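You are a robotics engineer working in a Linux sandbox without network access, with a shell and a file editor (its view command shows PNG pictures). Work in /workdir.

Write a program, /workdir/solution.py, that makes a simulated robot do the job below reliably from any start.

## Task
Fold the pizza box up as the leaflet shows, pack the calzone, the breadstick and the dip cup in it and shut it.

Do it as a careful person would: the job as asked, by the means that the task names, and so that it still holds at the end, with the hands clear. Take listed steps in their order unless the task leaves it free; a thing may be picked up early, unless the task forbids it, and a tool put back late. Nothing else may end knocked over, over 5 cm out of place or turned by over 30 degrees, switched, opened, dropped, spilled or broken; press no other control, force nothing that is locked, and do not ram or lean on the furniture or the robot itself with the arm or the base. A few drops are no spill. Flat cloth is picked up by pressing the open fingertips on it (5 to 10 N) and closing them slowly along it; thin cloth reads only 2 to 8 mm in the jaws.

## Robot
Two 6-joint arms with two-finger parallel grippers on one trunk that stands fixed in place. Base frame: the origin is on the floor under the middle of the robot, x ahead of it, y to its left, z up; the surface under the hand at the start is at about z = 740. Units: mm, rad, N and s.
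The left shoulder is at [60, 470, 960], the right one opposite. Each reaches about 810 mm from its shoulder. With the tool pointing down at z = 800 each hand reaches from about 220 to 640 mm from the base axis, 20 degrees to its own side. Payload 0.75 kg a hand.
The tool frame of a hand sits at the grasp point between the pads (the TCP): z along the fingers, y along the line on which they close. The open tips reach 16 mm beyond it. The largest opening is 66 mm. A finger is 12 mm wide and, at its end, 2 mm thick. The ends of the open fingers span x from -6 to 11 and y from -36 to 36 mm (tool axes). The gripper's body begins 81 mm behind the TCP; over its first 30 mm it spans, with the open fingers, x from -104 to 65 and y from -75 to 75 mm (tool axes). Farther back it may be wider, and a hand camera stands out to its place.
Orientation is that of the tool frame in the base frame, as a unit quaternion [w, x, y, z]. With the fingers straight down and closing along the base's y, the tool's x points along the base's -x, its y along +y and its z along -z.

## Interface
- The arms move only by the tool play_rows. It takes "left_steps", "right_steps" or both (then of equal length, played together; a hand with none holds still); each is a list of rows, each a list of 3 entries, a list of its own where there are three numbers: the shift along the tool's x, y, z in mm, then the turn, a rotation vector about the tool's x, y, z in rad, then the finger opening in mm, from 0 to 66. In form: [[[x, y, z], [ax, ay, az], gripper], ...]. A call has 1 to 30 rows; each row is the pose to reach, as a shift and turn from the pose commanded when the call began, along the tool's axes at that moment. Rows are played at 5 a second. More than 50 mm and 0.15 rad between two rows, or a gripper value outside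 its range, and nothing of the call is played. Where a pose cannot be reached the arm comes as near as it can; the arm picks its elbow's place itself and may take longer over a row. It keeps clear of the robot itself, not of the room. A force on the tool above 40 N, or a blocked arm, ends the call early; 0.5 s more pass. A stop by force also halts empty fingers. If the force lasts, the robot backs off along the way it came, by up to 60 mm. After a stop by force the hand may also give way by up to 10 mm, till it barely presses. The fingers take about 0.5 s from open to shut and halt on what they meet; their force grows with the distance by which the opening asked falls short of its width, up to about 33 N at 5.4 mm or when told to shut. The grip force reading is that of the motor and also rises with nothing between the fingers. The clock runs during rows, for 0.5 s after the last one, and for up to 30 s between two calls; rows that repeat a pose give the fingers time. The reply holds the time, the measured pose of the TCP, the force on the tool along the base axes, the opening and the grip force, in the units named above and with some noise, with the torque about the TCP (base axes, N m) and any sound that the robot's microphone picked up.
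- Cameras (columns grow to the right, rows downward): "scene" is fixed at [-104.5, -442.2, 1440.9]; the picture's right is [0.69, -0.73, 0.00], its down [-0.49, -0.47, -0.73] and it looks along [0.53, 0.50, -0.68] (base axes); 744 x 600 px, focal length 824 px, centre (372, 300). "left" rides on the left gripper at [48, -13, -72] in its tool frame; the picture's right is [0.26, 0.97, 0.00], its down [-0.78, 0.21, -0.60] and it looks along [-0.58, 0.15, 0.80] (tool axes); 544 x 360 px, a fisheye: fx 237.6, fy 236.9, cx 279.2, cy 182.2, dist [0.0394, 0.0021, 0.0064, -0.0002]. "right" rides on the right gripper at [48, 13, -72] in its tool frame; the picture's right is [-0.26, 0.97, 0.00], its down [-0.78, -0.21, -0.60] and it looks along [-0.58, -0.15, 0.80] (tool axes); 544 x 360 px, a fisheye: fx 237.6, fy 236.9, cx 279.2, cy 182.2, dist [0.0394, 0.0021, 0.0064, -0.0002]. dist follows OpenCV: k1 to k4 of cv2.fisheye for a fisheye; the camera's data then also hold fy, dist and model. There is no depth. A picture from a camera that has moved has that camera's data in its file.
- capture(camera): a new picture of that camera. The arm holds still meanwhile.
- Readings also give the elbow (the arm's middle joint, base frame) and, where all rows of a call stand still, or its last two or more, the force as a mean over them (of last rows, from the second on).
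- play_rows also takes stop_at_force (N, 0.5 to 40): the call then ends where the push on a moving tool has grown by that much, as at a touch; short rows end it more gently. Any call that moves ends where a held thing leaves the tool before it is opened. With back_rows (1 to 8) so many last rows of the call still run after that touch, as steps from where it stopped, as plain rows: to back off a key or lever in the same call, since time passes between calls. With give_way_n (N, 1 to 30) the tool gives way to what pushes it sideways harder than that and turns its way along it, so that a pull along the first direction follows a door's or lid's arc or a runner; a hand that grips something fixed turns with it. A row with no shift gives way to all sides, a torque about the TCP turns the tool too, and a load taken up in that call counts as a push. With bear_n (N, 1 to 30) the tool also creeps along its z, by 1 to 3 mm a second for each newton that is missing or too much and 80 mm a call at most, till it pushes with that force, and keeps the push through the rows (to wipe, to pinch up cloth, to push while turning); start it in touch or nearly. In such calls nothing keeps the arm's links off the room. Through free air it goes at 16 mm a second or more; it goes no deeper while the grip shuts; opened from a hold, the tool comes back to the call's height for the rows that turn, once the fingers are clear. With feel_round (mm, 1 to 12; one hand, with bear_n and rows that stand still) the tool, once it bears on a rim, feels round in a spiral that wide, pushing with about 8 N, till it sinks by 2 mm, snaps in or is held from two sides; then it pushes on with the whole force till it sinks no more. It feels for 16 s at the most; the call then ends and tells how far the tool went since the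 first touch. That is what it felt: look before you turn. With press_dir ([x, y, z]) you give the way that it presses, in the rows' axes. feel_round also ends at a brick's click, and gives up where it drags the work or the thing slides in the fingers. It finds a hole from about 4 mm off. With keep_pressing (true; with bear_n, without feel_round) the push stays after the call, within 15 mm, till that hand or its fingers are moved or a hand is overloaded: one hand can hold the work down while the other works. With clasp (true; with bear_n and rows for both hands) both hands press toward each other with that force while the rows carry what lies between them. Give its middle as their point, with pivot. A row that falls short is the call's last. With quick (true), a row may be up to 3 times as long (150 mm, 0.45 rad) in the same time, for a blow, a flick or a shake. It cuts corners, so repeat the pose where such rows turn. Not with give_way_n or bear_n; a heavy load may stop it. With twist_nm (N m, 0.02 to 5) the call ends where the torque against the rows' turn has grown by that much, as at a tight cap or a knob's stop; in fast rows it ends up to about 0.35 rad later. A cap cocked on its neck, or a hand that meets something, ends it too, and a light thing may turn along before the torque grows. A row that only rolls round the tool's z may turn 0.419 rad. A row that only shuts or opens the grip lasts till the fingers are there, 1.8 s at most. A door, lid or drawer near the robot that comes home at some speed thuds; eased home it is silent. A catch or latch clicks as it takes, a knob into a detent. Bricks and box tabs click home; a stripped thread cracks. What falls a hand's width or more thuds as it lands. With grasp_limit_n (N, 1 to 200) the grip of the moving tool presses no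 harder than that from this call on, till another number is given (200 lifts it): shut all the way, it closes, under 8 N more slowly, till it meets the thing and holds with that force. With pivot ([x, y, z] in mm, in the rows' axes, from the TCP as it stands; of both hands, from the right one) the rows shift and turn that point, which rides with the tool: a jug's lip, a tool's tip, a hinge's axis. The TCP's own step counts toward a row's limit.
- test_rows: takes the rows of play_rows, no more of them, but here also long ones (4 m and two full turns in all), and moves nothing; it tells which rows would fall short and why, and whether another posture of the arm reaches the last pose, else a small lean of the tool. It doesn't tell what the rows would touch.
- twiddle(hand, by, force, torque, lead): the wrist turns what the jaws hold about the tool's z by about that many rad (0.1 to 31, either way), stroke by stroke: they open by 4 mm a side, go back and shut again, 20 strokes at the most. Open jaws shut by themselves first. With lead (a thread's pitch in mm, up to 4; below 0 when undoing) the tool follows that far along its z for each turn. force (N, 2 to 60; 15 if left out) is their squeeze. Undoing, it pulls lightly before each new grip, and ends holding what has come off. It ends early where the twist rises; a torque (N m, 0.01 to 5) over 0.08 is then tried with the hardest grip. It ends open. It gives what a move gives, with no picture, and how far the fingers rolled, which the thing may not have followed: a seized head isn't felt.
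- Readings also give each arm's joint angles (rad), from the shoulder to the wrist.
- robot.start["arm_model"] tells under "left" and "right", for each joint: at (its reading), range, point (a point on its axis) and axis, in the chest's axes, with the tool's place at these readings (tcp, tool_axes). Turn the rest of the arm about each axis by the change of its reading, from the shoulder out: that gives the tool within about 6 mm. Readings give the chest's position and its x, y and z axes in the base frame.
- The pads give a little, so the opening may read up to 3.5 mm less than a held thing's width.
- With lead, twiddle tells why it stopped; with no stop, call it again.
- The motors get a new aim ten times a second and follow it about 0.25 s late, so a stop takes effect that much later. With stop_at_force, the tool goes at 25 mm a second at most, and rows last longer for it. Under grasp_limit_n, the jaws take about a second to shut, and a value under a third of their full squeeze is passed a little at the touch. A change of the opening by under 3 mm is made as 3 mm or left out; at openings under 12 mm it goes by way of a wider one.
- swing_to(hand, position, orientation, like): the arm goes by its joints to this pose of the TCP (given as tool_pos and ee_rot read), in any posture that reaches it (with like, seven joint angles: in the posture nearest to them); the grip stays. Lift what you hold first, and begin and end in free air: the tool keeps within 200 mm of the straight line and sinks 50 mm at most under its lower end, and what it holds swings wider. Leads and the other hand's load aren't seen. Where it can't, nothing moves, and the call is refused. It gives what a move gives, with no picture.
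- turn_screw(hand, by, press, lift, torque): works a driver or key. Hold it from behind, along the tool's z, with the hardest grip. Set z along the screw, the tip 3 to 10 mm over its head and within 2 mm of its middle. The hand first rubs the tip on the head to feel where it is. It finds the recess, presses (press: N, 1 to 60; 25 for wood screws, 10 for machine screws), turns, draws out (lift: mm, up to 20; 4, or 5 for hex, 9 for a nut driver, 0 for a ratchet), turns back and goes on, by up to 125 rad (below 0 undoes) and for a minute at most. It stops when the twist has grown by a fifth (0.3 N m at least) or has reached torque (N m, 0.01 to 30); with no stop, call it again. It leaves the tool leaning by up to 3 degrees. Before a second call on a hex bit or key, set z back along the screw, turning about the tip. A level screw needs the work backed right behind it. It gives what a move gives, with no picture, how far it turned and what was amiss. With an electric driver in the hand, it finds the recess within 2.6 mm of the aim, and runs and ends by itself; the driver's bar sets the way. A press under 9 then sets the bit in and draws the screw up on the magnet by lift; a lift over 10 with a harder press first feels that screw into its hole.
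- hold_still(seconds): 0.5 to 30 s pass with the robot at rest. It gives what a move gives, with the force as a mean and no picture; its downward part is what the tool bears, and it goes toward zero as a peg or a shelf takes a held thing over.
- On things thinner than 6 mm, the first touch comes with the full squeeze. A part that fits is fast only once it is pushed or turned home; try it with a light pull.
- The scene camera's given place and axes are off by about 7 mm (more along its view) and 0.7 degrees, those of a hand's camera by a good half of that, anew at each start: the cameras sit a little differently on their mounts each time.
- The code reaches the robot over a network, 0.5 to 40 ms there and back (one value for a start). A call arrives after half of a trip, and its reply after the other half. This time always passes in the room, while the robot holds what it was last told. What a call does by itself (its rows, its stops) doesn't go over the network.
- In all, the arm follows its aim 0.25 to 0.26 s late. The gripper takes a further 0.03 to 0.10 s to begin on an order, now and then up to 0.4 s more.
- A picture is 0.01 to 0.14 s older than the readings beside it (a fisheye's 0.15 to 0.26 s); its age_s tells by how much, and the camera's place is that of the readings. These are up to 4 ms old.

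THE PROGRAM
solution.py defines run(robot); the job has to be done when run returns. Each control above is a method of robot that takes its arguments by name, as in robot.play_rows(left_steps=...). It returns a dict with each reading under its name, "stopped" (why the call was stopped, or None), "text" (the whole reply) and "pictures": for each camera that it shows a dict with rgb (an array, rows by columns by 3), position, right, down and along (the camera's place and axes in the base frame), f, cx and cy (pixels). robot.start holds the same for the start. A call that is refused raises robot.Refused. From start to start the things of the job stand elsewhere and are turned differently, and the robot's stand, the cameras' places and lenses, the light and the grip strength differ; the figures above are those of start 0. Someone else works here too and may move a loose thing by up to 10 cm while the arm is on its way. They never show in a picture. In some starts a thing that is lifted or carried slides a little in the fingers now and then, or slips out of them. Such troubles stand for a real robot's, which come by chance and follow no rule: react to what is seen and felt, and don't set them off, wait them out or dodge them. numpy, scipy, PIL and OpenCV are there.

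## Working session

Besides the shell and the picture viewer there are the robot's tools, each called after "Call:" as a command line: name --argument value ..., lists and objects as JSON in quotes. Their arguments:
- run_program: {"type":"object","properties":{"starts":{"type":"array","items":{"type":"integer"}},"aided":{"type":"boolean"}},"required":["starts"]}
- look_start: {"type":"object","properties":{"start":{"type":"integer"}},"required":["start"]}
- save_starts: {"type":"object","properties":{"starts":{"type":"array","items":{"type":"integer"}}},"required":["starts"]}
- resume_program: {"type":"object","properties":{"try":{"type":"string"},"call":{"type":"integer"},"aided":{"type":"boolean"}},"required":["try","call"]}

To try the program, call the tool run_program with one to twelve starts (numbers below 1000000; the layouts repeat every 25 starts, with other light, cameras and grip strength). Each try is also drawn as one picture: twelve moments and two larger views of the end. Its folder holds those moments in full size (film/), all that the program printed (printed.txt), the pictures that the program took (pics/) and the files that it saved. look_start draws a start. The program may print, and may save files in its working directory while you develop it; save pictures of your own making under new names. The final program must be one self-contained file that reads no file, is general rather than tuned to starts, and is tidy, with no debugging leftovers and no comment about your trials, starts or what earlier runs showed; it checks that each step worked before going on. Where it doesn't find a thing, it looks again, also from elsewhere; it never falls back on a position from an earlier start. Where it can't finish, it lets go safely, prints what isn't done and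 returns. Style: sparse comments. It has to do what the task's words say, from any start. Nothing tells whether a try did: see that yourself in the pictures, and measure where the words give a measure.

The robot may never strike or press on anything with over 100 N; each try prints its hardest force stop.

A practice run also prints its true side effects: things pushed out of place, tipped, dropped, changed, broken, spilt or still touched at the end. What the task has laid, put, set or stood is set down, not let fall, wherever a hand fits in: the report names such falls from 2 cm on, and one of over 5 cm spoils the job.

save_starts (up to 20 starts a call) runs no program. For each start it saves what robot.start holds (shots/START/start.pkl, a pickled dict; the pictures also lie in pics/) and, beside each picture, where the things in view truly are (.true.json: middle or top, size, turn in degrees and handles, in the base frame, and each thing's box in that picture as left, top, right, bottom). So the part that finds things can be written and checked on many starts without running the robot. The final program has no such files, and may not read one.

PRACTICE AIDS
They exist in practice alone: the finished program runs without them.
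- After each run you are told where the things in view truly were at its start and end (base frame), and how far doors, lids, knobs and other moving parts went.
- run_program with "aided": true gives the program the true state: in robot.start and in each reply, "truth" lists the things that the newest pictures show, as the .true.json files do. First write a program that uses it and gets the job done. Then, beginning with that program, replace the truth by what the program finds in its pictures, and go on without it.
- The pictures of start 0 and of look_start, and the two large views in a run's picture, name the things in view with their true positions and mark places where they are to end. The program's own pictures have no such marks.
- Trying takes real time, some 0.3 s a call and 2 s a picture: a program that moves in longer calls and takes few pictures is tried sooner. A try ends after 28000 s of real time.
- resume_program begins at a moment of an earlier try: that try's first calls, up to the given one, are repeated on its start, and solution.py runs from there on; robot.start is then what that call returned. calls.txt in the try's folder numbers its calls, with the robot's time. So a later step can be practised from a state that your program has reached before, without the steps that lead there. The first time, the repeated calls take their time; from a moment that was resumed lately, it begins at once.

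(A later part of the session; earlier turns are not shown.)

Call:
run_program --starts '[3,8,12,10,13,16,6,9,17,18,19,20]' --aided true

```text
start 3: the program ran to its end; ended at 1497 s after 618 calls; force stops 0; side effects: none; picture: runs/087_start3/film.png
truly, at the start (base frame, mm): pizza box middle [492.0, 129.0, 741.0], turned -5.0 degrees; calzone middle [356.0, -176.0, 761.0], turned -87.0 degrees; pizza box inside top [493.0, 131.0, 743.0], turned -5.0 degrees; breadstick middle [441.0, -181.0, 760.0], turned -100.0 degrees; dip cup middle [521.0, -187.0, 762.0], turned -84.0 degrees; pizza box left side middle [381.0, 139.0, 741.0], turned to 0.0 degrees (shut 90.0, open 0.0); pizza box left back ear middle [391.0, 255.0, 741.0], turned to 0.0 degrees (shut 90.0, open 0.0); pizza box back wall middle [502.0, 246.0, 741.0], turned to -0.0 degrees (shut 90.0, open 0.0); pizza box left front ear middle [371.0, 22.0, 741.0], turned to -0.0 degrees (shut 90.0, open 0.0); serving board middle [441.0, -181.0, 745.0], turned -94.0 degrees; pizza box left lid wing middle [411.0, 370.0, 741.0], turned to 0.0 degrees (shut 90.0, open 0.0); pizza box front wall middle [482.0, 12.0, 741.0], turned to -0.0 degrees (shut 90.0, open 0.0); pizza box lid middle [512.0, 358.0, 741.0], turned to 0.0 degrees (shut 90.0, open 0.0); pizza box wall top middle [480.0, -16.0, 741.0], turned to -0.0 degrees (shut 90.0, open 0.0); pizza box right side middle [604.0, 120.0, 741.0], turned to 0.0 degrees (shut 90.0, open 0.0); pizza box right back ear middle [614.0, 236.0, 741.0], turned to 0.0 degrees (shut 90.0, open 0.0)
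truly, at the end (base frame, mm): pizza box back wall middle [386.0, 185.0, 767.0], turned to 87.6 degrees (shut 90.0, open 0.0); serving board middle [441.0, -181.0, 745.0], turned -94.0 degrees; pizza box lid middle [386.0, 99.0, 791.0], turned to 93.3 degrees (shut 90.0, open 0.0); pizza box left side middle [299.0, 92.0, 767.0], turned to 89.6 degrees (shut 90.0, open 0.0); scrap tray middle [420.0, 760.0, 751.0], turned -90.0 degrees; pizza box right lid wing middle [468.0, 95.0, 771.0], turned to 88.9 degrees (shut 90.0, open 0.0); pizza box right side middle [472.0, 91.0, 767.0], turned to 89.4 degrees (shut 90.0, open 0.0)
truly, parts that move: pizza box left side turns from 90 (shut) to 0 (open) degrees: 0 at the start, 0 to 162.8 on the way, 89.6 at the end; pizza box left back ear turns from 90 (shut) to 0 (open) degrees: 0 at the start, -78.4 to 148 on the way, 89.4 at the end; pizza box back wall turns from 90 (shut) to 0 (open) degrees: -0 at the start, -1.9 to 90.5 on the way, 87.6 at the end; pizza box left front ear turns from 90 (shut) to 0 (open) degrees: -0 at the start, -78.1 to 151.2 on the way, 89.6 at the end; pizza box left lid wing turns from 90 (shut) to 0 (open) degrees: 0 at the start, 0 to 172 on the way, 89.8 at the end; pizza box front wall turns from 90 (shut) to 0 (open) degrees: -0 at the start, -8.6 to 90.5 on the way, 89.4 at the end; pizza box lid turns from 90 (shut) to 0 (open) degrees: 0 at the start, -1.7 to 93.3 on the way, 93.3 at the end; pizza box wall top turns from 90 (shut) to 0 (open) degrees: -0 at the start, -0 to 97.1 on the way, 87.8 at the end
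cal 14 misfit 4.4 d=[1,9] 1  edge 280.0
!! 188 fold the front the right arm finds no way to raise the front wall
!! 246 roll the inner wall over the right arm finds no way to roll the inner wall over
!! 253 roll the inner wall over the right arm finds no way to roll the inner wall over
!! 257 roll the inner wall over the right arm finds no way to roll the inner wall over
!! 344 fold the far wing the finger slid off the edge
!! 397 fold the flap the finger slid over the edge
ALL DONE
618 calls 1960 s @=386,92,0 fr=89 to=88 in=91 ba=88 li=93 fl=86 ns=90 nfe=90 nbe=89 nw=90 fs=89 ffe=90 fbe=90 fw=89 cal=[354,66,754,-89,0] bre=[427,92,753,-90,0] dip=[360,140,756,-118,0] ser=[441,-181,745,-94,0]

start 8: the program ran to its end; ended at 1536 s after 670 calls; force stops 1, the hardest at 40 N; side effects: none; picture: runs/087_start8/film.png
truly, at the start (base frame, mm): pizza box middle [338.0, 118.0, 741.0], turned 2.0 degrees; calzone middle [303.0, -161.0, 761.0], turned -88.0 degrees; pizza box inside top [338.0, 119.0, 743.0], turned 2.0 degrees; breadstick middle [388.0, -168.0, 760.0], turned -101.0 degrees; dip cup middle [468.0, -175.0, 762.0], turned -85.0 degrees; serving board middle [388.0, -168.0, 745.0], turned -95.0 degrees; pizza box left side middle [226.0, 113.0, 741.0], turned to 0.0 degrees (shut 90.0, open 0.0); pizza box inner wall middle [345.0, -57.0, 741.0], turned to 0.0 degrees (shut 90.0, open 0.0); pizza box left front ear middle [231.0, -5.0, 741.0], turned to -0.0 degrees (shut 90.0, open 0.0); pizza box front wall middle [343.0, 0.0, 741.0], turned to -0.0 degrees (shut 90.0, open 0.0); pizza box wall top middle [344.0, -28.0, 741.0], turned to -0.0 degrees (shut 90.0, open 0.0); pizza box left back ear middle [221.0, 229.0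, 741.0], turned to 0.0 degrees (shut 90.0, open 0.0); pizza box back wall middle [333.0, 235.0, 741.0], turned to -0.0 degrees (shut 90.0, open 0.0); pizza box right front ear middle [455.0, 5.0, 741.0], turned to -0.0 degrees (shut 90.0, open 0.0); pizza box right side middle [450.0, 123.0, 741.0], turned to 0.0 degrees (shut 90.0, open 0.0); pizza box right back ear middle [445.0, 239.0, 741.0], turned to 0.0 degrees (shut 90.0, open 0.0)
truly, at the end (base frame, mm): pizza box back wall middle [384.0, 189.0, 767.0], turned to 87.6 degrees (shut 90.0, open 0.0); serving board middle [388.0, -168.0, 745.0], turned -95.0 degrees; scrap tray middle [320.0, 760.0, 751.0], turned -90.0 degrees; pizza box lid middle [382.0, 103.0, 792.0], turned to 93.0 degrees (shut 90.0, open 0.0); pizza box left lid wing middle [300.0, 101.0, 772.0], turned to 88.9 degrees (shut 90.0, open 0.0); pizza box left side middle [295.0, 97.0, 767.0], turned to 89.3 degrees (shut 90.0, open 0.0); leaflet middle [690.0, 287.0, 873.0], turned -79.0 degrees; pizza box right side middle [469.0, 95.0, 767.0], turned to 89.4 degrees (shut 90.0, open 0.0)
truly, parts that move: pizza box left side turns from 90 (shut) to 0 (open) degrees: 0 at the start, 0 to 162.5 on the way, 89.3 at the end; pizza box inner wall turns from 90 (shut) to 0 (open) degrees: 0 at the start, 0 to 102.9 on the way, 88.6 at the end; pizza box left front ear turns from 90 (shut) to 0 (open) degrees: -0 at the start, -78.3 to 143.5 on the way, 89.6 at the end; pizza box front wall turns from 90 (shut) to 0 (open) degrees: -0 at the start, -6.9 to 90.5 on the way, 89.4 at the end; pizza box wall top turns from 90 (shut) to 0 (open) degrees: -0 at the start, -0.3 to 96.8 on the way, 90.6 at the end; pizza box left back ear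 turns from 90 (shut) to 0 (open) degrees: 0 at the start, -78.4 to 143.1 on the way, 89.5 at the end; pizza box back wall turns from 90 (shut) to 0 (open) degrees: -0 at the start, -1.8 to 90.5 on the way, 87.6 at the end; pizza box right front ear turns from 90 (shut) to 0 (open) degrees: -0 at the start, -78.5 to 139.3 on the way, 89.6 at the end
cal 14 misfit 3.5 d=[4,-4] 0  edge 184.0
!! 143 fold the near side a move was cut short
!! 222 fold the front the right arm finds no way to raise the front wall
!! 286 roll the inner wall over the right arm finds no way to roll the inner wall over
!! 360 fold the near wing the finger slid off the edge
!! 445 fold the flap the finger slid off the edge
!! 494 fold the flap the finger slid over the edge
!! 515 fold the flap the finger slid over the edge
ALL DONE
670 calls 1874 s @=382,96,-1 fr=89 to=91 in=89 ba=88 li=93 fl=87 ns=89 nfe=90 nbe=90 nw=89 fs=89 ffe=90 fbe=89 fw=88 cal=[349,68,754,-88,0] bre=[426,97,753,-91,0] dip=[357,147,756,-57,0] ser=[388,-168,745,-95,0]

start 12: the program ran to its end; ended at 1364 s after 563 calls; force stops 0; side effects: none; picture: runs/087_start12/film.png
truly, at the start (base frame, mm): pizza box middle [405.0, 228.0, 741.0], turned 7.0 degrees; calzone middle [531.0, -136.0, 761.0], turned 95.0 degrees; pizza box inside top [405.0, 230.0, 743.0], turned 7.0 degrees; breadstick middle [446.0, -133.0, 760.0], turned 82.0 degrees; dip cup middle [366.0, -131.0, 762.0], turned 98.0 degrees; serving board middle [446.0, -133.0, 745.0], turned 88.0 degrees; pizza box inner wall middle [426.0, 55.0, 741.0], turned to 0.0 degrees (shut 90.0, open 0.0); pizza box left side middle [294.0, 215.0, 741.0], turned to 0.0 degrees (shut 90.0, open 0.0); pizza box wall top middle [423.0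, 83.0, 741.0], turned to -0.0 degrees (shut 90.0, open 0.0); pizza box left front ear middle [308.0, 98.0, 741.0], turned to -0.0 degrees (shut 90.0, open 0.0); pizza box front wall middle [419.0, 112.0, 741.0], turned to -0.0 degrees (shut 90.0, open 0.0); pizza box back wall middle [391.0, 345.0, 741.0], turned to -0.0 degrees (shut 90.0, open 0.0); pizza box left back ear middle [280.0, 331.0, 741.0], turned to 0.0 degrees (shut 90.0, open 0.0); pizza box right side middle [516.0, 242.0, 741.0], turned to 0.0 degrees (shut 90.0, open 0.0); pizza box right front ear middle [530.0, 125.0, 741.0], turned to -0.0 degrees (shut 90.0, open 0.0); pizza box right back ear middle [502.0, 358.0, 741.0], turned to 0.0 degrees (shut 90.0, open 0.0)
truly, at the end (base frame, mm): pizza box middle [380.0, 97.0, 741.0], turned 0.0 degrees; pizza box left back ear middle [321.0, 185.0, 767.0], turned to 89.5 degrees (shut 90.0, open 0.0); pizza box back wall middle [379.0, 189.0, 767.0], turned to 87.6 degrees (shut 90.0, open 0.0); pizza box lid middle [380.0, 104.0, 789.0], turned to 94.3 degrees (shut 90.0, open 0.0); scrap tray middle [370.0, 760.0, 751.0], turned -90.0 degrees; serving board middle [446.0, -133.0, 745.0], turned 88.0 degrees; pizza box left lid wing middle [297.0, 101.0, 769.0], turned to 89.1 degrees (shut 90.0, open 0.0); pizza box left side middle [293.0, 96.0, 767.0], turned to 89.6 degrees (shut 90.0, open 0.0); pizza box right side middle [466.0, 97.0, 767.0], turned to 89.6 degrees (shut 90.0, open 0.0)
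truly, parts that move: pizza box inner wall turns from 90 (shut) to 0 (open) degrees: 0 at the start, 0 to 100.8 on the way, 89.8 at the end; pizza box left side turns from 90 (shut) to 0 (open) degrees: 0 at the start, 0 to 163.1 on the way, 89.6 at the end; pizza box wall top turns from 90 (shut) to 0 (open) degrees: -0 at the start, -0.3 to 97.1 on the way, 89.4 at the end; pizza box left front ear turns from 90 (shut) to 0 (open) degrees: -0 at the start, -78.8 to 143.6 on the way, 89.6 at the end; pizza box front wall turns from 90 (shut) to 0 (open) degrees: -0 at the start, -5.5 to 90.5 on the way, 89.4 at the end; pizza box back wall turns from 90 (shut) to 0 (open) degrees: -0 at the start, -1.8 to 90.5 on the way, 87.6 at the end; pizza box left back ear turns from 90 (shut) to 0 (open) degrees: 0 at the start, -78.8 to 149.2 on the way, 89.5 at the end; pizza box right side turns from 90 (shut) to 0 (open) degrees: 0 at the start, 0 to 162.7 on the way, 89.6 at the end
cal 14 misfit 2.7 d=[4,-2] -0  edge 232.0
!! 242 roll the inner wall over the right arm finds no way to roll the inner wall over
ALL DONE
563 calls 1717 s @=380,97,0 fr=89 to=89 in=90 ba=88 li=94 fl=85 ns=90 nfe=90 nbe=90 nw=89 fs=90 ffe=90 fbe=90 fw=94 cal=[346,70,754,90,0] bre=[420,100,753,90,0] dip=[352,143,756,-6,0] ser=[446,-133,745,88,0]

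start 10: the program ran to its end; ended at 1316 s after 574 calls; force stops 1, the hardest at 40 N; side effects: none; picture: runs/087_start10/film.png
truly, at the start (base frame, mm): pizza box middle [375.0, 163.0, 741.0], turned 44.0 degrees; calzone middle [547.0, -125.0, 761.0], turned 120.0 degrees; pizza box inside top [374.0, 164.0, 743.0], turned 44.0 degrees; breadstick middle [469.0, -158.0, 760.0], turned 107.0 degrees; dip cup middle [395.0, -189.0, 762.0], turned 123.0 degrees; pizza box right side middle [456.0, 241.0, 741.0], turned to -0.0 degrees (shut 90.0, open 0.0); pizza box back wall middle [293.0, 247.0, 741.0], turned to -0.0 degrees (shut 90.0, open 0.0); pizza box left side middle [295.0, 84.0, 741.0], turned to 0.0 degrees (shut 90.0, open 0.0); pizza box front wall middle [457.0, 79.0, 741.0], turned to -0.0 degrees (shut 90.0, open 0.0); pizza box right back ear middle [374.0, 324.0, 741.0], turned to 0.0 degrees (shut 90.0, open 0.0); pizza box wall top middle [477.0, 58.0, 741.0], turned to -0.0 degrees (shut 90.0, open 0.0); pizza box left back ear middle [213.0, 168.0, 741.0], turned to 0.0 degrees (shut 90.0, open 0.0); pizza box right front ear middle [537.0, 157.0, 741.0], turned to -0.0 degrees (shut 90.0, open 0.0); pizza box left front ear middle [377.0, 0.0, 741.0], turned to -0.0 degrees (shut 90.0, open 0.0); pizza box inner wall middle [497.0, 37.0, 741.0], turned to 0.0 degrees (shut 90.0, open 0.0); pizza box lid middle [215.0, 327.0, 741.0], turned to -0.0 degrees (shut 90.0, open 0.0)
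truly, at the end (base frame, mm): pizza box middle [368.0, 91.0, 741.0], turned -1.0 degrees; pizza box back wall middle [370.0, 183.0, 767.0], turned to 87.8 degrees (shut 90.0, open 0.0); scrap tray middle [320.0, 710.0, 751.0], turned -90.0 degrees; pizza box lid middle [368.0, 98.0, 790.0], turned to 94.0 degrees (shut 90.0, open 0.0); serving board middle [469.0, -158.0, 745.0], turned 113.0 degrees; pizza box left lid wing middle [286.0, 97.0, 770.0], turned to 88.9 degrees (shut 90.0, open 0.0); pizza box left side middle [281.0, 93.0, 767.0], turned to 89.5 degrees (shut 90.0, open 0.0); leaflet middle [674.0, 256.0, 873.0], turned -76.0 degrees; pizza box right side middle [455.0, 89.0, 767.0], turned to 89.5 degrees (shut 90.0, open 0.0)
truly, parts that move: pizza box right side turns from 90 (shut) to 0 (open) degrees: -0 at the start, -0 to 163.3 on the way, 89.5 at the end; pizza box back wall turns from 90 (shut) to 0 (open) degrees: -0 at the start, -1.9 to 90.5 on the way, 87.8 at the end; pizza box left side turns from 90 (shut) to 0 (open) degrees: 0 at the start, 0 to 162.6 on the way, 89.5 at the end; pizza box front wall turns from 90 (shut) to 0 (open) degrees: -0 at the start, -5.1 to 90.5 on the way, 89.4 at the end; pizza box right back ear turns from 90 (shut) to 0 (open) degrees: 0 at the start, -78.8 to 141.2 on the way, 89.7 at the end; pizza box wall top turns from 90 (shut) to 0 (open) degrees: -0 at the start, -0.1 to 96.7 on the way, 90.7 at the end; pizza box left back ear turns from 90 (shut) to 0 (open) degrees: 0 at the start, -78.5 to 143.1 on the way, 89.7 at the end; pizza box right front ear turns from 90 (shut) to 0 (open) degrees: -0 at the start, -78.8 to 143.3 on the way, 89.6 at the end
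cal 14 misfit 2.5 d=[7,2] 0  edge 184.0
!! 132 fold the near side a move was cut short
!! 202 fold the far front ear the left arm finds no way to turn the far front ear in
!! 309 fold the near wing the finger slid over the edge
!! 494 pack the calzone the right arm cannot reach [ 558. -133.  839.]
ALL DONE
574 calls 1677 s @=368,91,-1 fr=89 to=91 in=88 ba=88 li=94 fl=86 ns=90 nfe=90 nbe=90 nw=89 fs=90 ffe=90 fbe=90 fw=89 cal=[338,66,754,86,0] bre=[413,96,753,89,0] dip=[345,140,756,-165,0] ser=[469,-158,745,113,0]

start 13: the program ran to its end; ended at 1351 s after 574 calls; force stops 0; side effects: none; picture: runs/087_start13/film.png
truly, at the start (base frame, mm): pizza box middle [397.0, 9.0, 741.0], turned 4.0 degrees; calzone middle [331.0, -291.0, 761.0], turned -83.0 degrees; pizza box inside top [397.0, 10.0, 743.0], turned 4.0 degrees; breadstick middle [416.0, -290.0, 760.0], turned -96.0 degrees; dip cup middle [496.0, -290.0, 762.0], turned -80.0 degrees; pizza box left side middle [285.0, 1.0, 741.0], turned to 0.0 degrees (shut 90.0, open 0.0); pizza box left front ear middle [293.0, -116.0, 741.0], turned to -0.0 degrees (shut 90.0, open 0.0); pizza box left back ear middle [277.0, 118.0, 741.0], turned to 0.0 degrees (shut 90.0, open 0.0); pizza box front wall middle [405.0, -108.0, 741.0], turned to -0.0 degrees (shut 90.0, open 0.0); pizza box wall top middle [406.0, -137.0, 741.0], turned to -0.0 degrees (shut 90.0, open 0.0); pizza box back wall middle [389.0, 126.0, 741.0], turned to -0.0 degrees (shut 90.0, open 0.0); pizza box inner wall middle [408.0, -165.0, 741.0], turned to 0.0 degrees (shut 90.0, open 0.0); pizza box right side middle [509.0, 16.0, 741.0], turned to 0.0 degrees (shut 90.0, open 0.0); pizza box right front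 ear middle [516.0, -101.0, 741.0], turned to -0.0 degrees (shut 90.0, open 0.0); serving board middle [416.0, -290.0, 745.0], turned -90.0 degrees; pizza box left lid wing middle [279.0, 234.0, 741.0], turned to 0.0 degrees (shut 90.0, open 0.0)
truly, at the end (base frame, mm): pizza box middle [383.0, 94.0, 741.0], turned 1.0 degrees; serving board middle [416.0, -290.0, 745.0], turned -90.0 degrees; scrap tray middle [370.0, 645.0, 751.0], turned -91.0 degrees; pizza box back wall middle [380.0, 186.0, 767.0], turned to 87.6 degrees (shut 90.0, open 0.0); pizza box left back ear middle [322.0, 181.0, 767.0], turned to 89.5 degrees (shut 90.0, open 0.0); pizza box lid middle [382.0, 101.0, 790.0], turned to 93.8 degrees (shut 90.0, open 0.0); pizza box left lid wing middle [300.0, 96.0, 770.0], turned to 89.6 degrees (shut 90.0, open 0.0); pizza box left side middle [296.0, 91.0, 767.0], turned to 89.5 degrees (shut 90.0, open 0.0); pizza box right side middle [469.0, 96.0, 767.0], turned to 89.5 degrees (shut 90.0, open 0.0)
truly, parts that move: pizza box left side turns from 90 (shut) to 0 (open) degrees: 0 at the start, 0 to 163.3 on the way, 89.5 at the end; pizza box left front ear turns from 90 (shut) to 0 (open) degrees: -0 at the start, -78.8 to 150.7 on the way, 89.6 at the end; pizza box left back ear turns from 90 (shut) to 0 (open) degrees: 0 at the start, -78.8 to 142.1 on the way, 89.5 at the end; pizza box front wall turns from 90 (shut) to 0 (open) degrees: -0 at the start, -8.7 to 90.5 on the way, 89.4 at the end; pizza box wall top turns from 90 (shut) to 0 (open) degrees: -0 at the start, -0.1 to 94.2 on the way, 89.5 at the end; pizza box back wall turns from 90 (shut) to 0 (open) degrees: -0 at the start, -1.5 to 90.5 on the way, 87.6 at the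 end; pizza box inner wall turns from 90 (shut) to 0 (open) degrees: 0 at the start, 0 to 109.9 on the way, 89.7 at the end; pizza box right side turns from 90 (shut) to 0 (open) degrees: 0 at the start, 0 to 163 on the way, 89.5 at the end
cal 14 misfit 5.1 d=[-1,-5] -0  edge 232.0
!! 195 fold the near front ear the fingers missed the card
!! 313 fold the near wing the finger slid off the edge
ALL DONE
574 calls 1773 s @=383,94,1 fr=89 to=90 in=90 ba=88 li=94 fl=86 ns=90 nfe=90 nbe=90 nw=90 fs=90 ffe=90 fbe=90 fw=89 cal=[352,65,754,-87,0] bre=[420,97,753,-88,0] dip=[354,139,756,-124,0] ser=[416,-290,745,-90,0]

start 16: the program ran to its end; ended at 1511 s after 630 calls; force stops 1, the hardest at 40 N; side effects: none; picture: runs/087_start16/film.png
truly, at the start (base frame, mm): pizza box middle [424.0, 203.0, 741.0], turned 37.0 degrees; calzone middle [535.0, -70.0, 761.0], turned 112.0 degrees; pizza box inside top [423.0, 204.0, 743.0], turned 37.0 degrees; breadstick middle [453.0, -92.0, 760.0], turned 99.0 degrees; dip cup middle [375.0, -112.0, 762.0], turned 115.0 degrees; pizza box left side middle [335.0, 135.0, 741.0], turned to 0.0 degrees (shut 90.0, open 0.0); pizza box left back ear middle [265.0, 228.0, 741.0], turned to 0.0 degrees (shut 90.0, open 0.0); pizza box back wall middle [353.0, 296.0, 741.0], turned to -0.0 degrees (shut 90.0, open 0.0); pizza box left front ear middle [407.0, 42.0, 741.0], turned to -0.0 degrees (shut 90.0, open 0.0); pizza box front wall middle [496.0, 110.0, 741.0], turned to -0.0 degrees (shut 90.0, open 0.0); pizza box wall top middle [513.0, 87.0, 741.0], turned to -0.0 degrees (shut 90.0, open 0.0); pizza box left lid wing middle [202.0, 326.0, 741.0], turned to 0.0 degrees (shut 90.0, open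 0.0); pizza box right side middle [514.0, 271.0, 741.0], turned to 0.0 degrees (shut 90.0, open 0.0); pizza box inner wall middle [530.0, 64.0, 741.0], turned to 0.0 degrees (shut 90.0, open 0.0); serving board middle [453.0, -92.0, 745.0], turned 105.0 degrees; pizza box lid middle [285.0, 385.0, 741.0], turned to 0.0 degrees (shut 90.0, open 0.0)
truly, at the end (base frame, mm): pizza box middle [378.0, 92.0, 741.0], turned -4.0 degrees; pizza box back wall middle [384.0, 184.0, 767.0], turned to 87.5 degrees (shut 90.0, open 0.0); pizza box lid middle [378.0, 99.0, 792.0], turned to 93.1 degrees (shut 90.0, open 0.0); pizza box left lid wing middle [296.0, 101.0, 772.0], turned to 89.6 degrees (shut 90.0, open 0.0); pizza box left side middle [291.0, 98.0, 767.0], turned to 89.4 degrees (shut 90.0, open 0.0); pizza box right side middle [465.0, 86.0, 767.0], turned to 89.4 degrees (shut 90.0, open 0.0); serving board middle [453.0, -92.0, 745.0], turned 104.0 degrees
truly, parts that move: pizza box left side turns from 90 (shut) to 0 (open) degrees: 0 at the start, 0 to 162.6 on the way, 89.4 at the end; pizza box left back ear turns from 90 (shut) to 0 (open) degrees: 0 at the start, -78.6 to 142.9 on the way, 89.4 at the end; pizza box back wall turns from 90 (shut) to 0 (open) degrees: -0 at the start, -0.8 to 90.5 on the way, 87.5 at the end; pizza box left front ear turns from 90 (shut) to 0 (open) degrees: -0 at the start, -78.5 to 143.1 on the way, 89.6 at the end; pizza box front wall turns from 90 (shut) to 0 (open) degrees: -0 at the start, -4.3 to 90.5 on the way, 89.4 at the end; pizza box wall top turns from 90 (shut) to 0 (open) degrees: -0 at the start, -0.2 to 95.3 on the way, 89.3 at the end; pizza box left lid wing turns from 90 (shut) to 0 (open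) degrees: 0 at the start, 0 to 172 on the way, 89.6 at the end; pizza box right side turns from 90 (shut) to 0 (open) degrees: 0 at the start, 0 to 162.4 on the way, 89.4 at the end
cal 14 misfit 4.0 d=[-2,5] 1  edge 184.0
!! 165 fold the near side a move was cut short
!! 252 fold the front the right arm finds no way to raise the front wall
!! 309 roll the inner wall over the right arm finds no way to roll the inner wall over
!! 375 fold the near wing the finger slid off the edge
ALL DONE
630 calls 1881 s @=378,92,-4 fr=89 to=89 in=90 ba=88 li=93 fl=87 ns=89 nfe=90 nbe=89 nw=90 fs=89 ffe=90 fbe=89 fw=89 cal=[348,67,754,86,0] bre=[420,91,753,87,0] dip=[356,144,756,59,0] ser=[453,-92,745,104,0]

start 6: the program ran to its end; ended at 1570 s after 679 calls; force stops 1, the hardest at 40 N; side effects: none; picture: runs/087_start6/film.png
truly, at the start (base frame, mm): pizza box middle [439.0, 220.0, 741.0], turned -2.0 degrees; calzone middle [403.0, -109.0, 761.0], turned -100.0 degrees; pizza box inside top [439.0, 222.0, 743.0], turned -2.0 degrees; breadstick middle [485.0, -133.0, 760.0], turned -113.0 degrees; dip cup middle [561.0, -157.0, 762.0], turned -97.0 degrees; serving board middle [485.0, -133.0, 745.0], turned -107.0 degrees; pizza box inner wall middle [432.0, 45.0, 741.0], turned to 0.0 degrees (shut 90.0, open 0.0); pizza box left side middle [327.0, 225.0, 741.0], turned to 0.0 degrees (shut 90.0, open 0.0); pizza box left front ear middle [322.0, 107.0, 741.0], turned to -0.0 degrees (shut 90.0, open 0.0); pizza box wall top middle [433.0, 74.0, 741.0], turned to -0.0 degrees (shut 90.0, open 0.0); pizza box front wall middle [434.0, 103.0, 741.0], turned to -0.0 degrees (shut 90.0, open 0.0); pizza box left back ear middle [332.0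, 341.0, 741.0], turned to 0.0 degrees (shut 90.0, open 0.0); pizza box back wall middle [444.0, 337.0, 741.0], turned to -0.0 degrees (shut 90.0, open 0.0); pizza box right front ear middle [546.0, 98.0, 741.0], turned to -0.0 degrees (shut 90.0, open 0.0); pizza box right side middle [551.0, 215.0, 741.0], turned to 0.0 degrees (shut 90.0, open 0.0); pizza box left lid wing middle [347.0, 457.0, 741.0], turned to 0.0 degrees (shut 90.0, open 0.0)
truly, at the end (base frame, mm): pizza box middle [388.0, 94.0, 741.0], turned -3.0 degrees; pizza box left back ear middle [335.0, 186.0, 767.0], turned to 89.4 degrees (shut 90.0, open 0.0); pizza box back wall middle [393.0, 187.0, 767.0], turned to 87.5 degrees (shut 90.0, open 0.0); pizza box lid middle [388.0, 102.0, 793.0], turned to 92.3 degrees (shut 90.0, open 0.0); pizza box left lid wing middle [306.0, 103.0, 773.0], turned to 89.2 degrees (shut 90.0, open 0.0); pizza box left side middle [301.0, 100.0, 767.0], turned to 89.2 degrees (shut 90.0, open 0.0); serving board middle [485.0, -133.0, 745.0], turned -107.0 degrees; leaflet middle [696.0, 281.0, 873.0], turned -92.0 degrees; pizza box right side middle [475.0, 89.0, 767.0], turned to 89.2 degrees (shut 90.0, open 0.0)
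truly, parts that move: pizza box inner wall turns from 90 (shut) to 0 (open) degrees: 0 at the start, 0 to 110.4 on the way, 96.6 at the end; pizza box left side turns from 90 (shut) to 0 (open) degrees: 0 at the start, 0 to 163.4 on the way, 89.2 at the end; pizza box left front ear turns from 90 (shut) to 0 (open) degrees: -0 at the start, -78.8 to 150.5 on the way, 89.6 at the end; pizza box wall top turns from 90 (shut) to 0 (open) degrees: -0 at the start, -0.1 to 96.9 on the way, 82.6 at the end; pizza box front wall turns from 90 (shut) to 0 (open) degrees: -0 at the start, -6.5 to 90.5 on the way, 89.5 at the end; pizza box left back ear turns from 90 (shut) to 0 (open) degrees: 0 at the start, -78.8 to 142.1 on the way, 89.4 at the end; pizza box back wall turns from 90 (shut) to 0 (open) degrees: -0 at the start, -1.9 to 90.5 on the way, 87.5 at the end; pizza box right front ear turns from 90 (shut) to 0 (open) degrees: -0 at the start, -34 to 152.6 on the way, 89.6 at the end
cal 14 misfit 3.3 d=[1,2] 0  edge 184.0
!! 57 fold the near side the finger slid off the edge
!! 110 fold the far side a move was cut short
!! 228 fold the near front ear the fingers missed the card
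!! 244 fold the near front ear the fingers missed the card
!! 260 fold the near front ear the fingers missed the card
!! 348 roll the inner wall over the right arm finds no way to roll the inner wall over
ALL DONE
679 calls 1987 s @=388,94,-3 fr=90 to=83 in=97 ba=88 li=92 fl=87 ns=89 nfe=90 nbe=89 nw=89 fs=89 ffe=90 fbe=89 fw=94 cal=[353,68,754,-92,0] bre=[428,94,753,-94,0] dip=[364,145,756,-17,0] ser=[485,-133,745,-107,0]

start 9: the program ran to its end; ended at 1253 s after 537 calls; force stops 1, the hardest at 40 N; side effects: none; picture: runs/087_start9/film.png
truly, at the start (base frame, mm): pizza box middle [389.0, 76.0, 741.0], turned 35.0 degrees; calzone middle [311.0, -232.0, 761.0], turned -89.0 degrees; pizza box inside top [388.0, 77.0, 743.0], turned 35.0 degrees; breadstick middle [395.0, -241.0, 760.0], turned -102.0 degrees; dip cup middle [475.0, -250.0, 762.0], turned -86.0 degrees; serving board middle [395.0, -241.0, 745.0], turned -96.0 degrees; pizza box left side middle [297.0, 11.0, 741.0], turned to 0.0 degrees (shut 90.0, open 0.0); pizza box left front ear middle [365.0, -85.0, 741.0], turned to -0.0 degrees (shut 90.0, open 0.0); pizza box left back ear middle [230.0, 107.0, 741.0], turned to 0.0 degrees (shut 90.0, open 0.0); pizza box inner wall middle [489.0, -67.0, 741.0], turned to 0.0 degrees (shut 90.0, open 0.0); pizza box back wall middle [322.0, 172.0, 741.0], turned to -0.0 degrees (shut 90.0, open 0.0); pizza box wall top middle [473.0, -44.0, 741.0], turned to -0.0 degrees (shut 90.0, open 0.0); pizza box front wall middle [456.0, -20.0, 741.0], turned to -0.0 degrees (shut 90.0, open 0.0); pizza box left lid wing middle [172.0, 208.0, 741.0], turned to 0.0 degrees (shut 90.0, open 0.0); pizza box right side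 middle [481.0, 140.0, 741.0], turned to -0.0 degrees (shut 90.0, open 0.0); pizza box lid middle [258.0, 264.0, 741.0], turned to -0.0 degrees (shut 90.0, open 0.0)
truly, at the end (base frame, mm): scrap tray middle [323.0, 640.0, 751.0], turned -87.0 degrees; serving board middle [395.0, -241.0, 745.0], turned -96.0 degrees; pizza box back wall middle [380.0, 182.0, 767.0], turned to 87.6 degrees (shut 90.0, open 0.0); pizza box lid middle [381.0, 96.0, 790.0], turned to 93.9 degrees (shut 90.0, open 0.0); pizza box left lid wing middle [298.0, 92.0, 770.0], turned to 88.8 degrees (shut 90.0, open 0.0); pizza box left side middle [294.0, 88.0, 767.0], turned to 89.5 degrees (shut 90.0, open 0.0); pizza box right side middle [468.0, 90.0, 767.0], turned to 89.5 degrees (shut 90.0, open 0.0)
truly, parts that move: pizza box left side turns from 90 (shut) to 0 (open) degrees: 0 at the start, 0 to 163.4 on the way, 89.5 at the end; pizza box left front ear turns from 90 (shut) to 0 (open) degrees: -0 at the start, -78.8 to 144.6 on the way, 89.6 at the end; pizza box left back ear turns from 90 (shut) to 0 (open) degrees: 0 at the start, -78.8 to 142.9 on the way, 89.5 at the end; pizza box inner wall turns from 90 (shut) to 0 (open) degrees: 0 at the start, 0 to 110.9 on the way, 90.2 at the end; pizza box back wall turns from 90 (shut) to 0 (open) degrees: -0 at the start, -1.8 to 90.5 on the way, 87.6 at the end; pizza box wall top turns from 90 (shut) to 0 (open) degrees: -0 at the start, -0 to 96.8 on the way, 89 at the end; pizza box front wall turns from 90 (shut) to 0 (open) degrees: -0 at the start, -7.9 to 90.5 on the way, 89.4 at the end; pizza box left lid wing turns from 90 (shut) to 0 (open) degrees: 0 at the start, 0 to 172 on the way, 88.8 at the end
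cal 14 misfit 3.9 d=[6,0] -0  edge 184.0
!! 147 fold the near back ear the left arm finds no way to turn the near back ear in
!! 350 fold the far wing a move was cut short
ALL DONE
537 calls 1689 s @=381,89,1 fr=89 to=89 in=90 ba=88 li=94 fl=86 ns=90 nfe=90 nbe=90 nw=89 fs=90 ffe=90 fbe=90 fw=89 cal=[350,62,754,-88,0] bre=[422,94,753,-89,0] dip=[355,139,756,-138,0] ser=[395,-241,745,-96,0]

start 17: the program ran to its end; ended at 1251 s after 527 calls; force stops 0; side effects: none; picture: runs/087_start17/film.png
truly, at the start (base frame, mm): pizza box middle [393.0, 79.0, 741.0], turned 10.0 degrees; calzone middle [401.0, -242.0, 761.0], turned -85.0 degrees; pizza box inside top [393.0, 81.0, 743.0], turned 10.0 degrees; breadstick middle [486.0, -245.0, 760.0], turned -98.0 degrees; dip cup middle [566.0, -248.0, 762.0], turned -82.0 degrees; pizza box left side middle [283.0, 60.0, 741.0], turned to 0.0 degrees (shut 90.0, open 0.0); pizza box front wall middle [413.0, -37.0, 741.0], turned to -0.0 degrees (shut 90.0, open 0.0); pizza box left front ear middle [303.0, -56.0, 741.0], turned to -0.0 degrees (shut 90.0, open 0.0); serving board middle [486.0, -245.0, 745.0], turned -92.0 degrees; pizza box wall top middle [418.0, -65.0, 741.0], turned to -0.0 degrees (shut 90.0, open 0.0); pizza box back wall middle [373.0, 195.0, 741.0], turned to -0.0 degrees (shut 90.0, open 0.0); pizza box left back ear middle [263.0, 175.0, 741.0], turned to 0.0 degrees (shut 90.0, open 0.0); pizza box inner wall middle [423.0, -93.0, 741.0], turned to 0.0 degrees (shut 90.0, open 0.0); pizza box right side middle [504.0, 98.0, 741.0], turned to 0.0 degrees (shut 90.0, open 0.0); pizza box right front ear middle [523.0, -18.0, 741.0], turned to -0.0 degrees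 (shut 90.0, open 0.0); pizza box right back ear middle [484.0, 213.0, 741.0], turned to 0.0 degrees (shut 90.0, open 0.0)
truly, at the end (base frame, mm): scrap tray middle [320.0, 660.0, 751.0], turned -90.0 degrees; pizza box back wall middle [381.0, 186.0, 767.0], turned to 87.6 degrees (shut 90.0, open 0.0); serving board middle [486.0, -245.0, 745.0], turned -92.0 degrees; pizza box lid middle [381.0, 100.0, 791.0], turned to 93.7 degrees (shut 90.0, open 0.0); pizza box left lid wing middle [299.0, 97.0, 771.0], turned to 88.7 degrees (shut 90.0, open 0.0); pizza box left side middle [294.0, 93.0, 767.0], turned to 89.6 degrees (shut 90.0, open 0.0); pizza box right lid wing middle [464.0, 98.0, 771.0], turned to 88.7 degrees (shut 90.0, open 0.0); pizza box right side middle [468.0, 93.0, 767.0], turned to 89.5 degrees (shut 90.0, open 0.0)
truly, parts that move: pizza box left side turns from 90 (shut) to 0 (open) degrees: 0 at the start, 0 to 163.3 on the way, 89.6 at the end; pizza box front wall turns from 90 (shut) to 0 (open) degrees: -0 at the start, -5.5 to 90.5 on the way, 89.4 at the end; pizza box left front ear turns from 90 (shut) to 0 (open) degrees: -0 at the start, -78.8 to 143.4 on the way, 89.6 at the end; pizza box wall top turns from 90 (shut) to 0 (open) degrees: -0 at the start, -0 to 96.8 on the way, 89.5 at the end; pizza box back wall turns from 90 (shut) to 0 (open) degrees: -0 at the start, -1.9 to 90.5 on the way, 87.6 at the end; pizza box left back ear turns from 90 (shut) to 0 (open) degrees: 0 at the start, -78.8 to 142.6 on the way, 89.4 at the end; pizza box inner wall turns from 90 (shut) to 0 (open) degrees: 0 at the start, 0 to 110.6 on the way, 89.7 at the end; pizza box right side turns from 90 (shut) to 0 (open) degrees: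 0 at the start, 0 to 163.3 on the way, 89.5 at the end
cal 14 misfit 4.0 d=[6,-4] -1  edge 184.0
!! 177 fold the far front ear the left arm finds no way to turn the far front ear in
ALL DONE
527 calls 1622 s @=381,93,0 fr=89 to=90 in=90 ba=88 li=94 fl=86 ns=90 nfe=90 nbe=89 nw=89 fs=90 ffe=90 fbe=89 fw=89 cal=[350,67,754,-87,0] bre=[421,94,753,-89,0] dip=[356,141,756,28,0] ser=[486,-245,745,-92,0]

start 18: the program ran to its end; ended at 1425 s after 640 calls; force stops 1, the hardest at 40 N; side effects: none; picture: runs/087_start18/film.png
truly, at the start (base frame, mm): pizza box middle [390.0, 94.0, 741.0], turned -2.0 degrees; calzone middle [569.0, -267.0, 761.0], turned 95.0 degrees; pizza box inside top [390.0, 96.0, 743.0], turned -2.0 degrees; breadstick middle [485.0, -264.0, 760.0], turned 82.0 degrees; dip cup middle [405.0, -262.0, 762.0], turned 98.0 degrees; serving board middle [485.0, -264.0, 745.0], turned 88.0 degrees; pizza box left side middle [278.0, 97.0, 741.0], turned to 0.0 degrees (shut 90.0, open 0.0); pizza box left front ear middle [275.0, -20.0, 741.0], turned to -0.0 degrees (shut 90.0, open 0.0); pizza box left back ear middle [282.0, 214.0, 741.0], turned to 0.0 degrees (shut 90.0, open 0.0); pizza box front wall middle [387.0, -23.0, 741.0], turned to -0.0 degrees (shut 90.0, open 0.0); pizza box back wall middle [394.0, 211.0, 741.0], turned to -0.0 degrees (shut 90.0, open 0.0); pizza box inner wall middle [385.0, -80.0, 741.0], turned to 0.0 degrees (shut 90.0, open 0.0); pizza box wall top middle [386.0, -52.0, 741.0], turned to -0.0 degrees (shut 90.0, open 0.0); pizza box right side middle [503.0, 91.0, 741.0], turned to 0.0 degrees (shut 90.0, open 0.0); pizza box left lid wing middle [295.0, 330.0, 741.0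], turned to 0.0 degrees (shut 90.0, open 0.0); pizza box right front ear middle [499.0, -27.0, 741.0], turned to -0.0 degrees (shut 90.0, open 0.0)
truly, at the end (base frame, mm): serving board middle [485.0, -264.0, 745.0], turned 88.0 degrees; pizza box back wall middle [385.0, 193.0, 767.0], turned to 87.6 degrees (shut 90.0, open 0.0); pizza box right back ear middle [443.0, 190.0, 767.0], turned to 89.5 degrees (shut 90.0, open 0.0); pizza box lid middle [386.0, 107.0, 789.0], turned to 94.4 degrees (shut 90.0, open 0.0); pizza box left lid wing middle [304.0, 103.0, 769.0], turned to 91.1 degrees (shut 90.0, open 0.0); pizza box left side middle [299.0, 99.0, 767.0], turned to 89.6 degrees (shut 90.0, open 0.0); pizza box right lid wing middle [468.0, 106.0, 769.0], turned to 88.6 degrees (shut 90.0, open 0.0); pizza box right side middle [473.0, 102.0, 767.0], turned to 89.6 degrees (shut 90.0, open 0.0)
truly, parts that move: pizza box left side turns from 90 (shut) to 0 (open) degrees: 0 at the start, 0 to 163.4 on the way, 89.6 at the end; pizza box left front ear turns from 90 (shut) to 0 (open) degrees: -0 at the start, -78.8 to 143 on the way, 89.6 at the end; pizza box left back ear turns from 90 (shut) to 0 (open) degrees: 0 at the start, -78.8 to 142.4 on the way, 89.5 at the end; pizza box front wall turns from 90 (shut) to 0 (open) degrees: -0 at the start, -4.6 to 90.5 on the way, 89.4 at the end; pizza box back wall turns from 90 (shut) to 0 (open) degrees: -0 at the start, -1.6 to 90.5 on the way, 87.6 at the end; pizza box inner wall turns from 90 (shut) to 0 (open) degrees: 0 at the start, 0 to 104.2 on the way, 88.1 at the end; pizza box wall top turns from 90 (shut) to 0 (open) degrees: -0 at the start, -0.2 to 96.7 on the way, 91.1 at the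 end; pizza box right side turns from 90 (shut) to 0 (open) degrees: 0 at the start, 0 to 163 on the way, 89.6 at the end
cal 14 misfit 4.2 d=[3,-3] 1  edge 232.0
!! 61 fold the near side the finger slid off the edge
!! 90 fold the far side the left arm finds no way to lift the far side
!! 384 fold the far wing the finger slid off the edge
!! 473 fold the near wing a move was cut short
!! 629 shut the lid a move was cut short
ALL DONE
640 calls 1785 s @=386,100,1 fr=89 to=91 in=88 ba=88 li=94 fl=85 ns=90 nfe=90 nbe=90 nw=91 fs=90 ffe=90 fbe=90 fw=89 cal=[351,70,754,93,0] bre=[425,103,753,91,0] dip=[357,143,756,15,0] ser=[485,-264,745,88,0]

start 19: the program ran to its end; ended at 1290 s after 555 calls; force stops 0; side effects: none; picture: runs/087_start19/film.png
truly, at the start (base frame, mm): pizza box middle [398.0, 120.0, 741.0], turned 6.0 degrees; calzone middle [407.0, -257.0, 761.0], turned -42.0 degrees; pizza box inside top [398.0, 122.0, 743.0], turned 6.0 degrees; breadstick middle [471.0, -201.0, 760.0], turned -55.0 degrees; dip cup middle [531.0, -148.0, 762.0], turned -39.0 degrees; pizza box left side middle [287.0, 109.0, 741.0], turned to 0.0 degrees (shut 90.0, open 0.0); pizza box left front ear middle [298.0, -8.0, 741.0], turned to -0.0 degrees (shut 90.0, open 0.0); pizza box left back ear middle [275.0, 225.0, 741.0], turned to 0.0 degrees (shut 90.0, open 0.0); pizza box front wall middle [409.0, 3.0, 741.0], turned to -0.0 degrees (shut 90.0, open 0.0); pizza box wall top middle [412.0, -26.0, 741.0], turned to -0.0 degrees (shut 90.0, open 0.0); pizza box inner wall middle [415.0, -54.0, 741.0], turned to 0.0 degrees (shut 90.0, open 0.0); pizza box back wall middle [387.0, 237.0, 741.0], turned to -0.0 degrees (shut 90.0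, open 0.0); serving board middle [471.0, -201.0, 745.0], turned -49.0 degrees; pizza box right side middle [510.0, 131.0, 741.0], turned to 0.0 degrees (shut 90.0, open 0.0); pizza box right front ear middle [521.0, 14.0, 741.0], turned to -0.0 degrees (shut 90.0, open 0.0); pizza box left lid wing middle [274.0, 342.0, 741.0], turned to 0.0 degrees (shut 90.0, open 0.0)
truly, at the end (base frame, mm): scrap tray middle [318.0, 664.0, 751.0], turned -90.0 degrees; pizza box back wall middle [384.0, 176.0, 767.0], turned to 87.6 degrees (shut 90.0, open 0.0); serving board middle [471.0, -201.0, 745.0], turned -49.0 degrees; pizza box lid middle [387.0, 90.0, 791.0], turned to 93.6 degrees (shut 90.0, open 0.0); pizza box left lid wing middle [305.0, 84.0, 771.0], turned to 89.0 degrees (shut 90.0, open 0.0); pizza box left side middle [301.0, 79.0, 767.0], turned to 89.5 degrees (shut 90.0, open 0.0); pizza box right side middle [474.0, 87.0, 767.0], turned to 89.5 degrees (shut 90.0, open 0.0)
truly, parts that move: pizza box left side turns from 90 (shut) to 0 (open) degrees: 0 at the start, 0 to 163.3 on the way, 89.5 at the end; pizza box left front ear turns from 90 (shut) to 0 (open) degrees: -0 at the start, -78.8 to 149.8 on the way, 89.6 at the end; pizza box left back ear turns from 90 (shut) to 0 (open) degrees: 0 at the start, -78.8 to 141.8 on the way, 89.4 at the end; pizza box front wall turns from 90 (shut) to 0 (open) degrees: -0 at the start, -4.5 to 90.5 on the way, 89.4 at the end; pizza box wall top turns from 90 (shut) to 0 (open) degrees: -0 at the start, -0 to 97 on the way, 90.9 at the end; pizza box inner wall turns from 90 (shut) to 0 (open) degrees: 0 at the start, 0 to 110.6 on the way, 88.3 at the end; pizza box back wall turns from 90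 (shut) to 0 (open) degrees: -0 at the start, -1.9 to 90.5 on the way, 87.6 at the end; pizza box right side turns from 90 (shut) to 0 (open) degrees: 0 at the start, 0 to 162.8 on the way, 89.5 at the end
cal 14 misfit 3.2 d=[1,3] -0  edge 184.0
!! 133 fold the near back ear the left arm finds no way to turn the near back ear in
!! 198 fold the far front ear the left arm finds no way to turn the far front ear in
ALL DONE
555 calls 1609 s @=388,83,2 fr=89 to=91 in=88 ba=88 li=94 fl=86 ns=90 nfe=90 nbe=89 nw=89 fs=90 ffe=90 fbe=90 fw=89 cal=[358,52,754,-85,0] bre=[429,84,753,-88,0] dip=[361,131,756,-13,0] ser=[471,-201,745,-49,0]

start 20: the program ran to its end; ended at 1022 s after 465 calls; force stops 2, the hardest at 46 N; side effects: none; picture: runs/087_start20/film.png
truly, at the start (base frame, mm): pizza box middle [389.0, 149.0, 741.0], turned -12.0 degrees; calzone middle [540.0, -218.0, 761.0], turned 67.0 degrees; pizza box inside top [390.0, 151.0, 743.0], turned -12.0 degrees; breadstick middle [466.0, -176.0, 760.0], turned 54.0 degrees; dip cup middle [396.0, -137.0, 762.0], turned 70.0 degrees; serving board middle [466.0, -176.0, 745.0], turned 60.0 degrees; pizza box inner wall middle [353.0, -22.0, 741.0], turned to 0.0 degrees (shut 90.0, open 0.0); pizza box wall top middle [359.0, 6.0, 741.0], turned to -0.0 degrees (shut 90.0, open 0.0); pizza box front wall middle [365.0, 35.0, 741.0], turned to -0.0 degrees (shut 90.0, open 0.0); pizza box left side middle [280.0, 173.0, 741.0], turned to 0.0 degrees (shut 90.0, open 0.0); pizza box left front ear middle [255.0, 58.0, 741.0], turned to -0.0 degrees (shut 90.0, open 0.0); pizza box right front ear middle [474.0, 11.0, 741.0], turned to -0.0 degrees (shut 90.0, open 0.0); pizza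 box right side middle [499.0, 126.0, 741.0], turned to 0.0 degrees (shut 90.0, open 0.0); pizza box back wall middle [414.0, 264.0, 741.0], turned to -0.0 degrees (shut 90.0, open 0.0); pizza box left back ear middle [304.0, 287.0, 741.0], turned to 0.0 degrees (shut 90.0, open 0.0); pizza box right back ear middle [523.0, 240.0, 741.0], turned to 0.0 degrees (shut 90.0, open 0.0)
truly, at the end (base frame, mm): pizza box middle [379.0, 211.0, 742.0], turned 0.0 degrees; calzone middle [540.0, -218.0, 761.0], turned 67.0 degrees; pizza box inside top [379.0, 213.0, 743.0], turned 0.0 degrees; breadstick middle [466.0, -176.0, 760.0], turned 54.0 degrees; dip cup middle [396.0, -137.0, 762.0], turned 70.0 degrees; pizza box left lid wing middle [279.0, 444.0, 742.0], turned to 0.1 degrees (shut 90.0, open 0.0); pizza box lid middle [381.0, 440.0, 741.0], turned to -0.0 degrees (shut 90.0, open 0.0); pizza box left back ear middle [322.0, 303.0, 767.0], turned to 83.8 degrees (shut 90.0, open 0.0); pizza box lid flap middle [382.0, 548.0, 742.0], turned to 0.0 degrees (shut 90.0, open 0.0); pizza box back wall middle [380.0, 328.0, 741.0], turned to -0.0 degrees (shut 90.0, open 0.0); pizza box right back ear middle [439.0, 302.0, 769.0], turned to 84.3 degrees (shut 90.0, open 0.0); pizza box right lid wing middle [483.0, 443.0, 742.0], turned to 0.0 degrees (shut 90.0, open 0.0); pizza box left side middle [293.0, 212.0, 767.0], turned to 89.8 degrees (shut 90.0, open 0.0); pizza box right side middle [467.0, 210.0, 767.0], turned to 86.5 degrees (shut 90.0, open 0.0); scrap tray middle [370.0, 710.0, 751.0], turned -90.0 degrees; serving board middle [466.0, -176.0, 745.0], turned 60.0 degrees
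truly, parts that move: pizza box inner wall turns from 90 (shut) to 0 (open) degrees: 0 at the start, 0 to 0.1 on the way, 0 at the end; pizza box wall top turns from 90 (shut) to 0 (open) degrees: -0 at the start, -0.1 to 0.3 on the way, -0 at the end; pizza box front wall turns from 90 (shut) to 0 (open) degrees: -0 at the start, -0.1 to 0.9 on the way, 0 at the end; pizza box left side turns from 90 (shut) to 0 (open) degrees: 0 at the start, 0 to 163.4 on the way, 89.8 at the end; pizza box left front ear turns from 90 (shut) to 0 (open) degrees: -0 at the start, -78.8 to 0.2 on the way, -39.7 at the end; pizza box right front ear turns from 90 (shut) to 0 (open) degrees: -0 at the start, -69.2 to -0 on the way, -34.7 at the end; pizza box right side turns from 90 (shut) to 0 (open) degrees: 0 at the start, 0 to 161 on the way, 86.5 at the end; pizza box back wall turns from 90 (shut) to 0 (open) degrees: -0 at the start, -1.1 to 0.2 on the way, -0 at the end
cal 14 misfit 4.1 d=[3,-4] -1  edge 232.0
!! 68 fold the near side a move was cut short
!! 117 fold the near side a move was cut short
!! 205 fold the near front ear the fingers missed the card
!! 221 fold the near front ear the fingers missed the card
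!! 237 fold the near front ear the fingers missed the card
!! 253 fold the near front ear the fingers missed the card
!! 269 fold the near front ear the fingers missed the card
!! 291 fold the near front ear the fingers missed the card
!! 307 fold the near front ear the fingers missed the card
!! 323 fold the near front ear the fingers missed the card
!! 339 fold the near front ear the fingers missed the card
!! 355 fold the near front ear the fingers missed the card
!! 377 fold the near front ear the fingers missed the card
!! 393 fold the near front ear the fingers missed the card
!! 421 fold the near front ear the fingers missed the card
!! 437 fold the near front ear the fingers missed the card
!! 453 fold the near front ear the fingers missed the card
STUCK in the ears could not fold the near front ear
465 calls 1243 s @=379,211,0 ns=90 nfe=-40 nbe=84 fs=86 ffe=-35 fbe=84 cal=[540,-218,761,67,0] bre=[466,-176,760,54,0] dip=[396,-137,762,70,0] ser=[466,-176,745,60,0]
```

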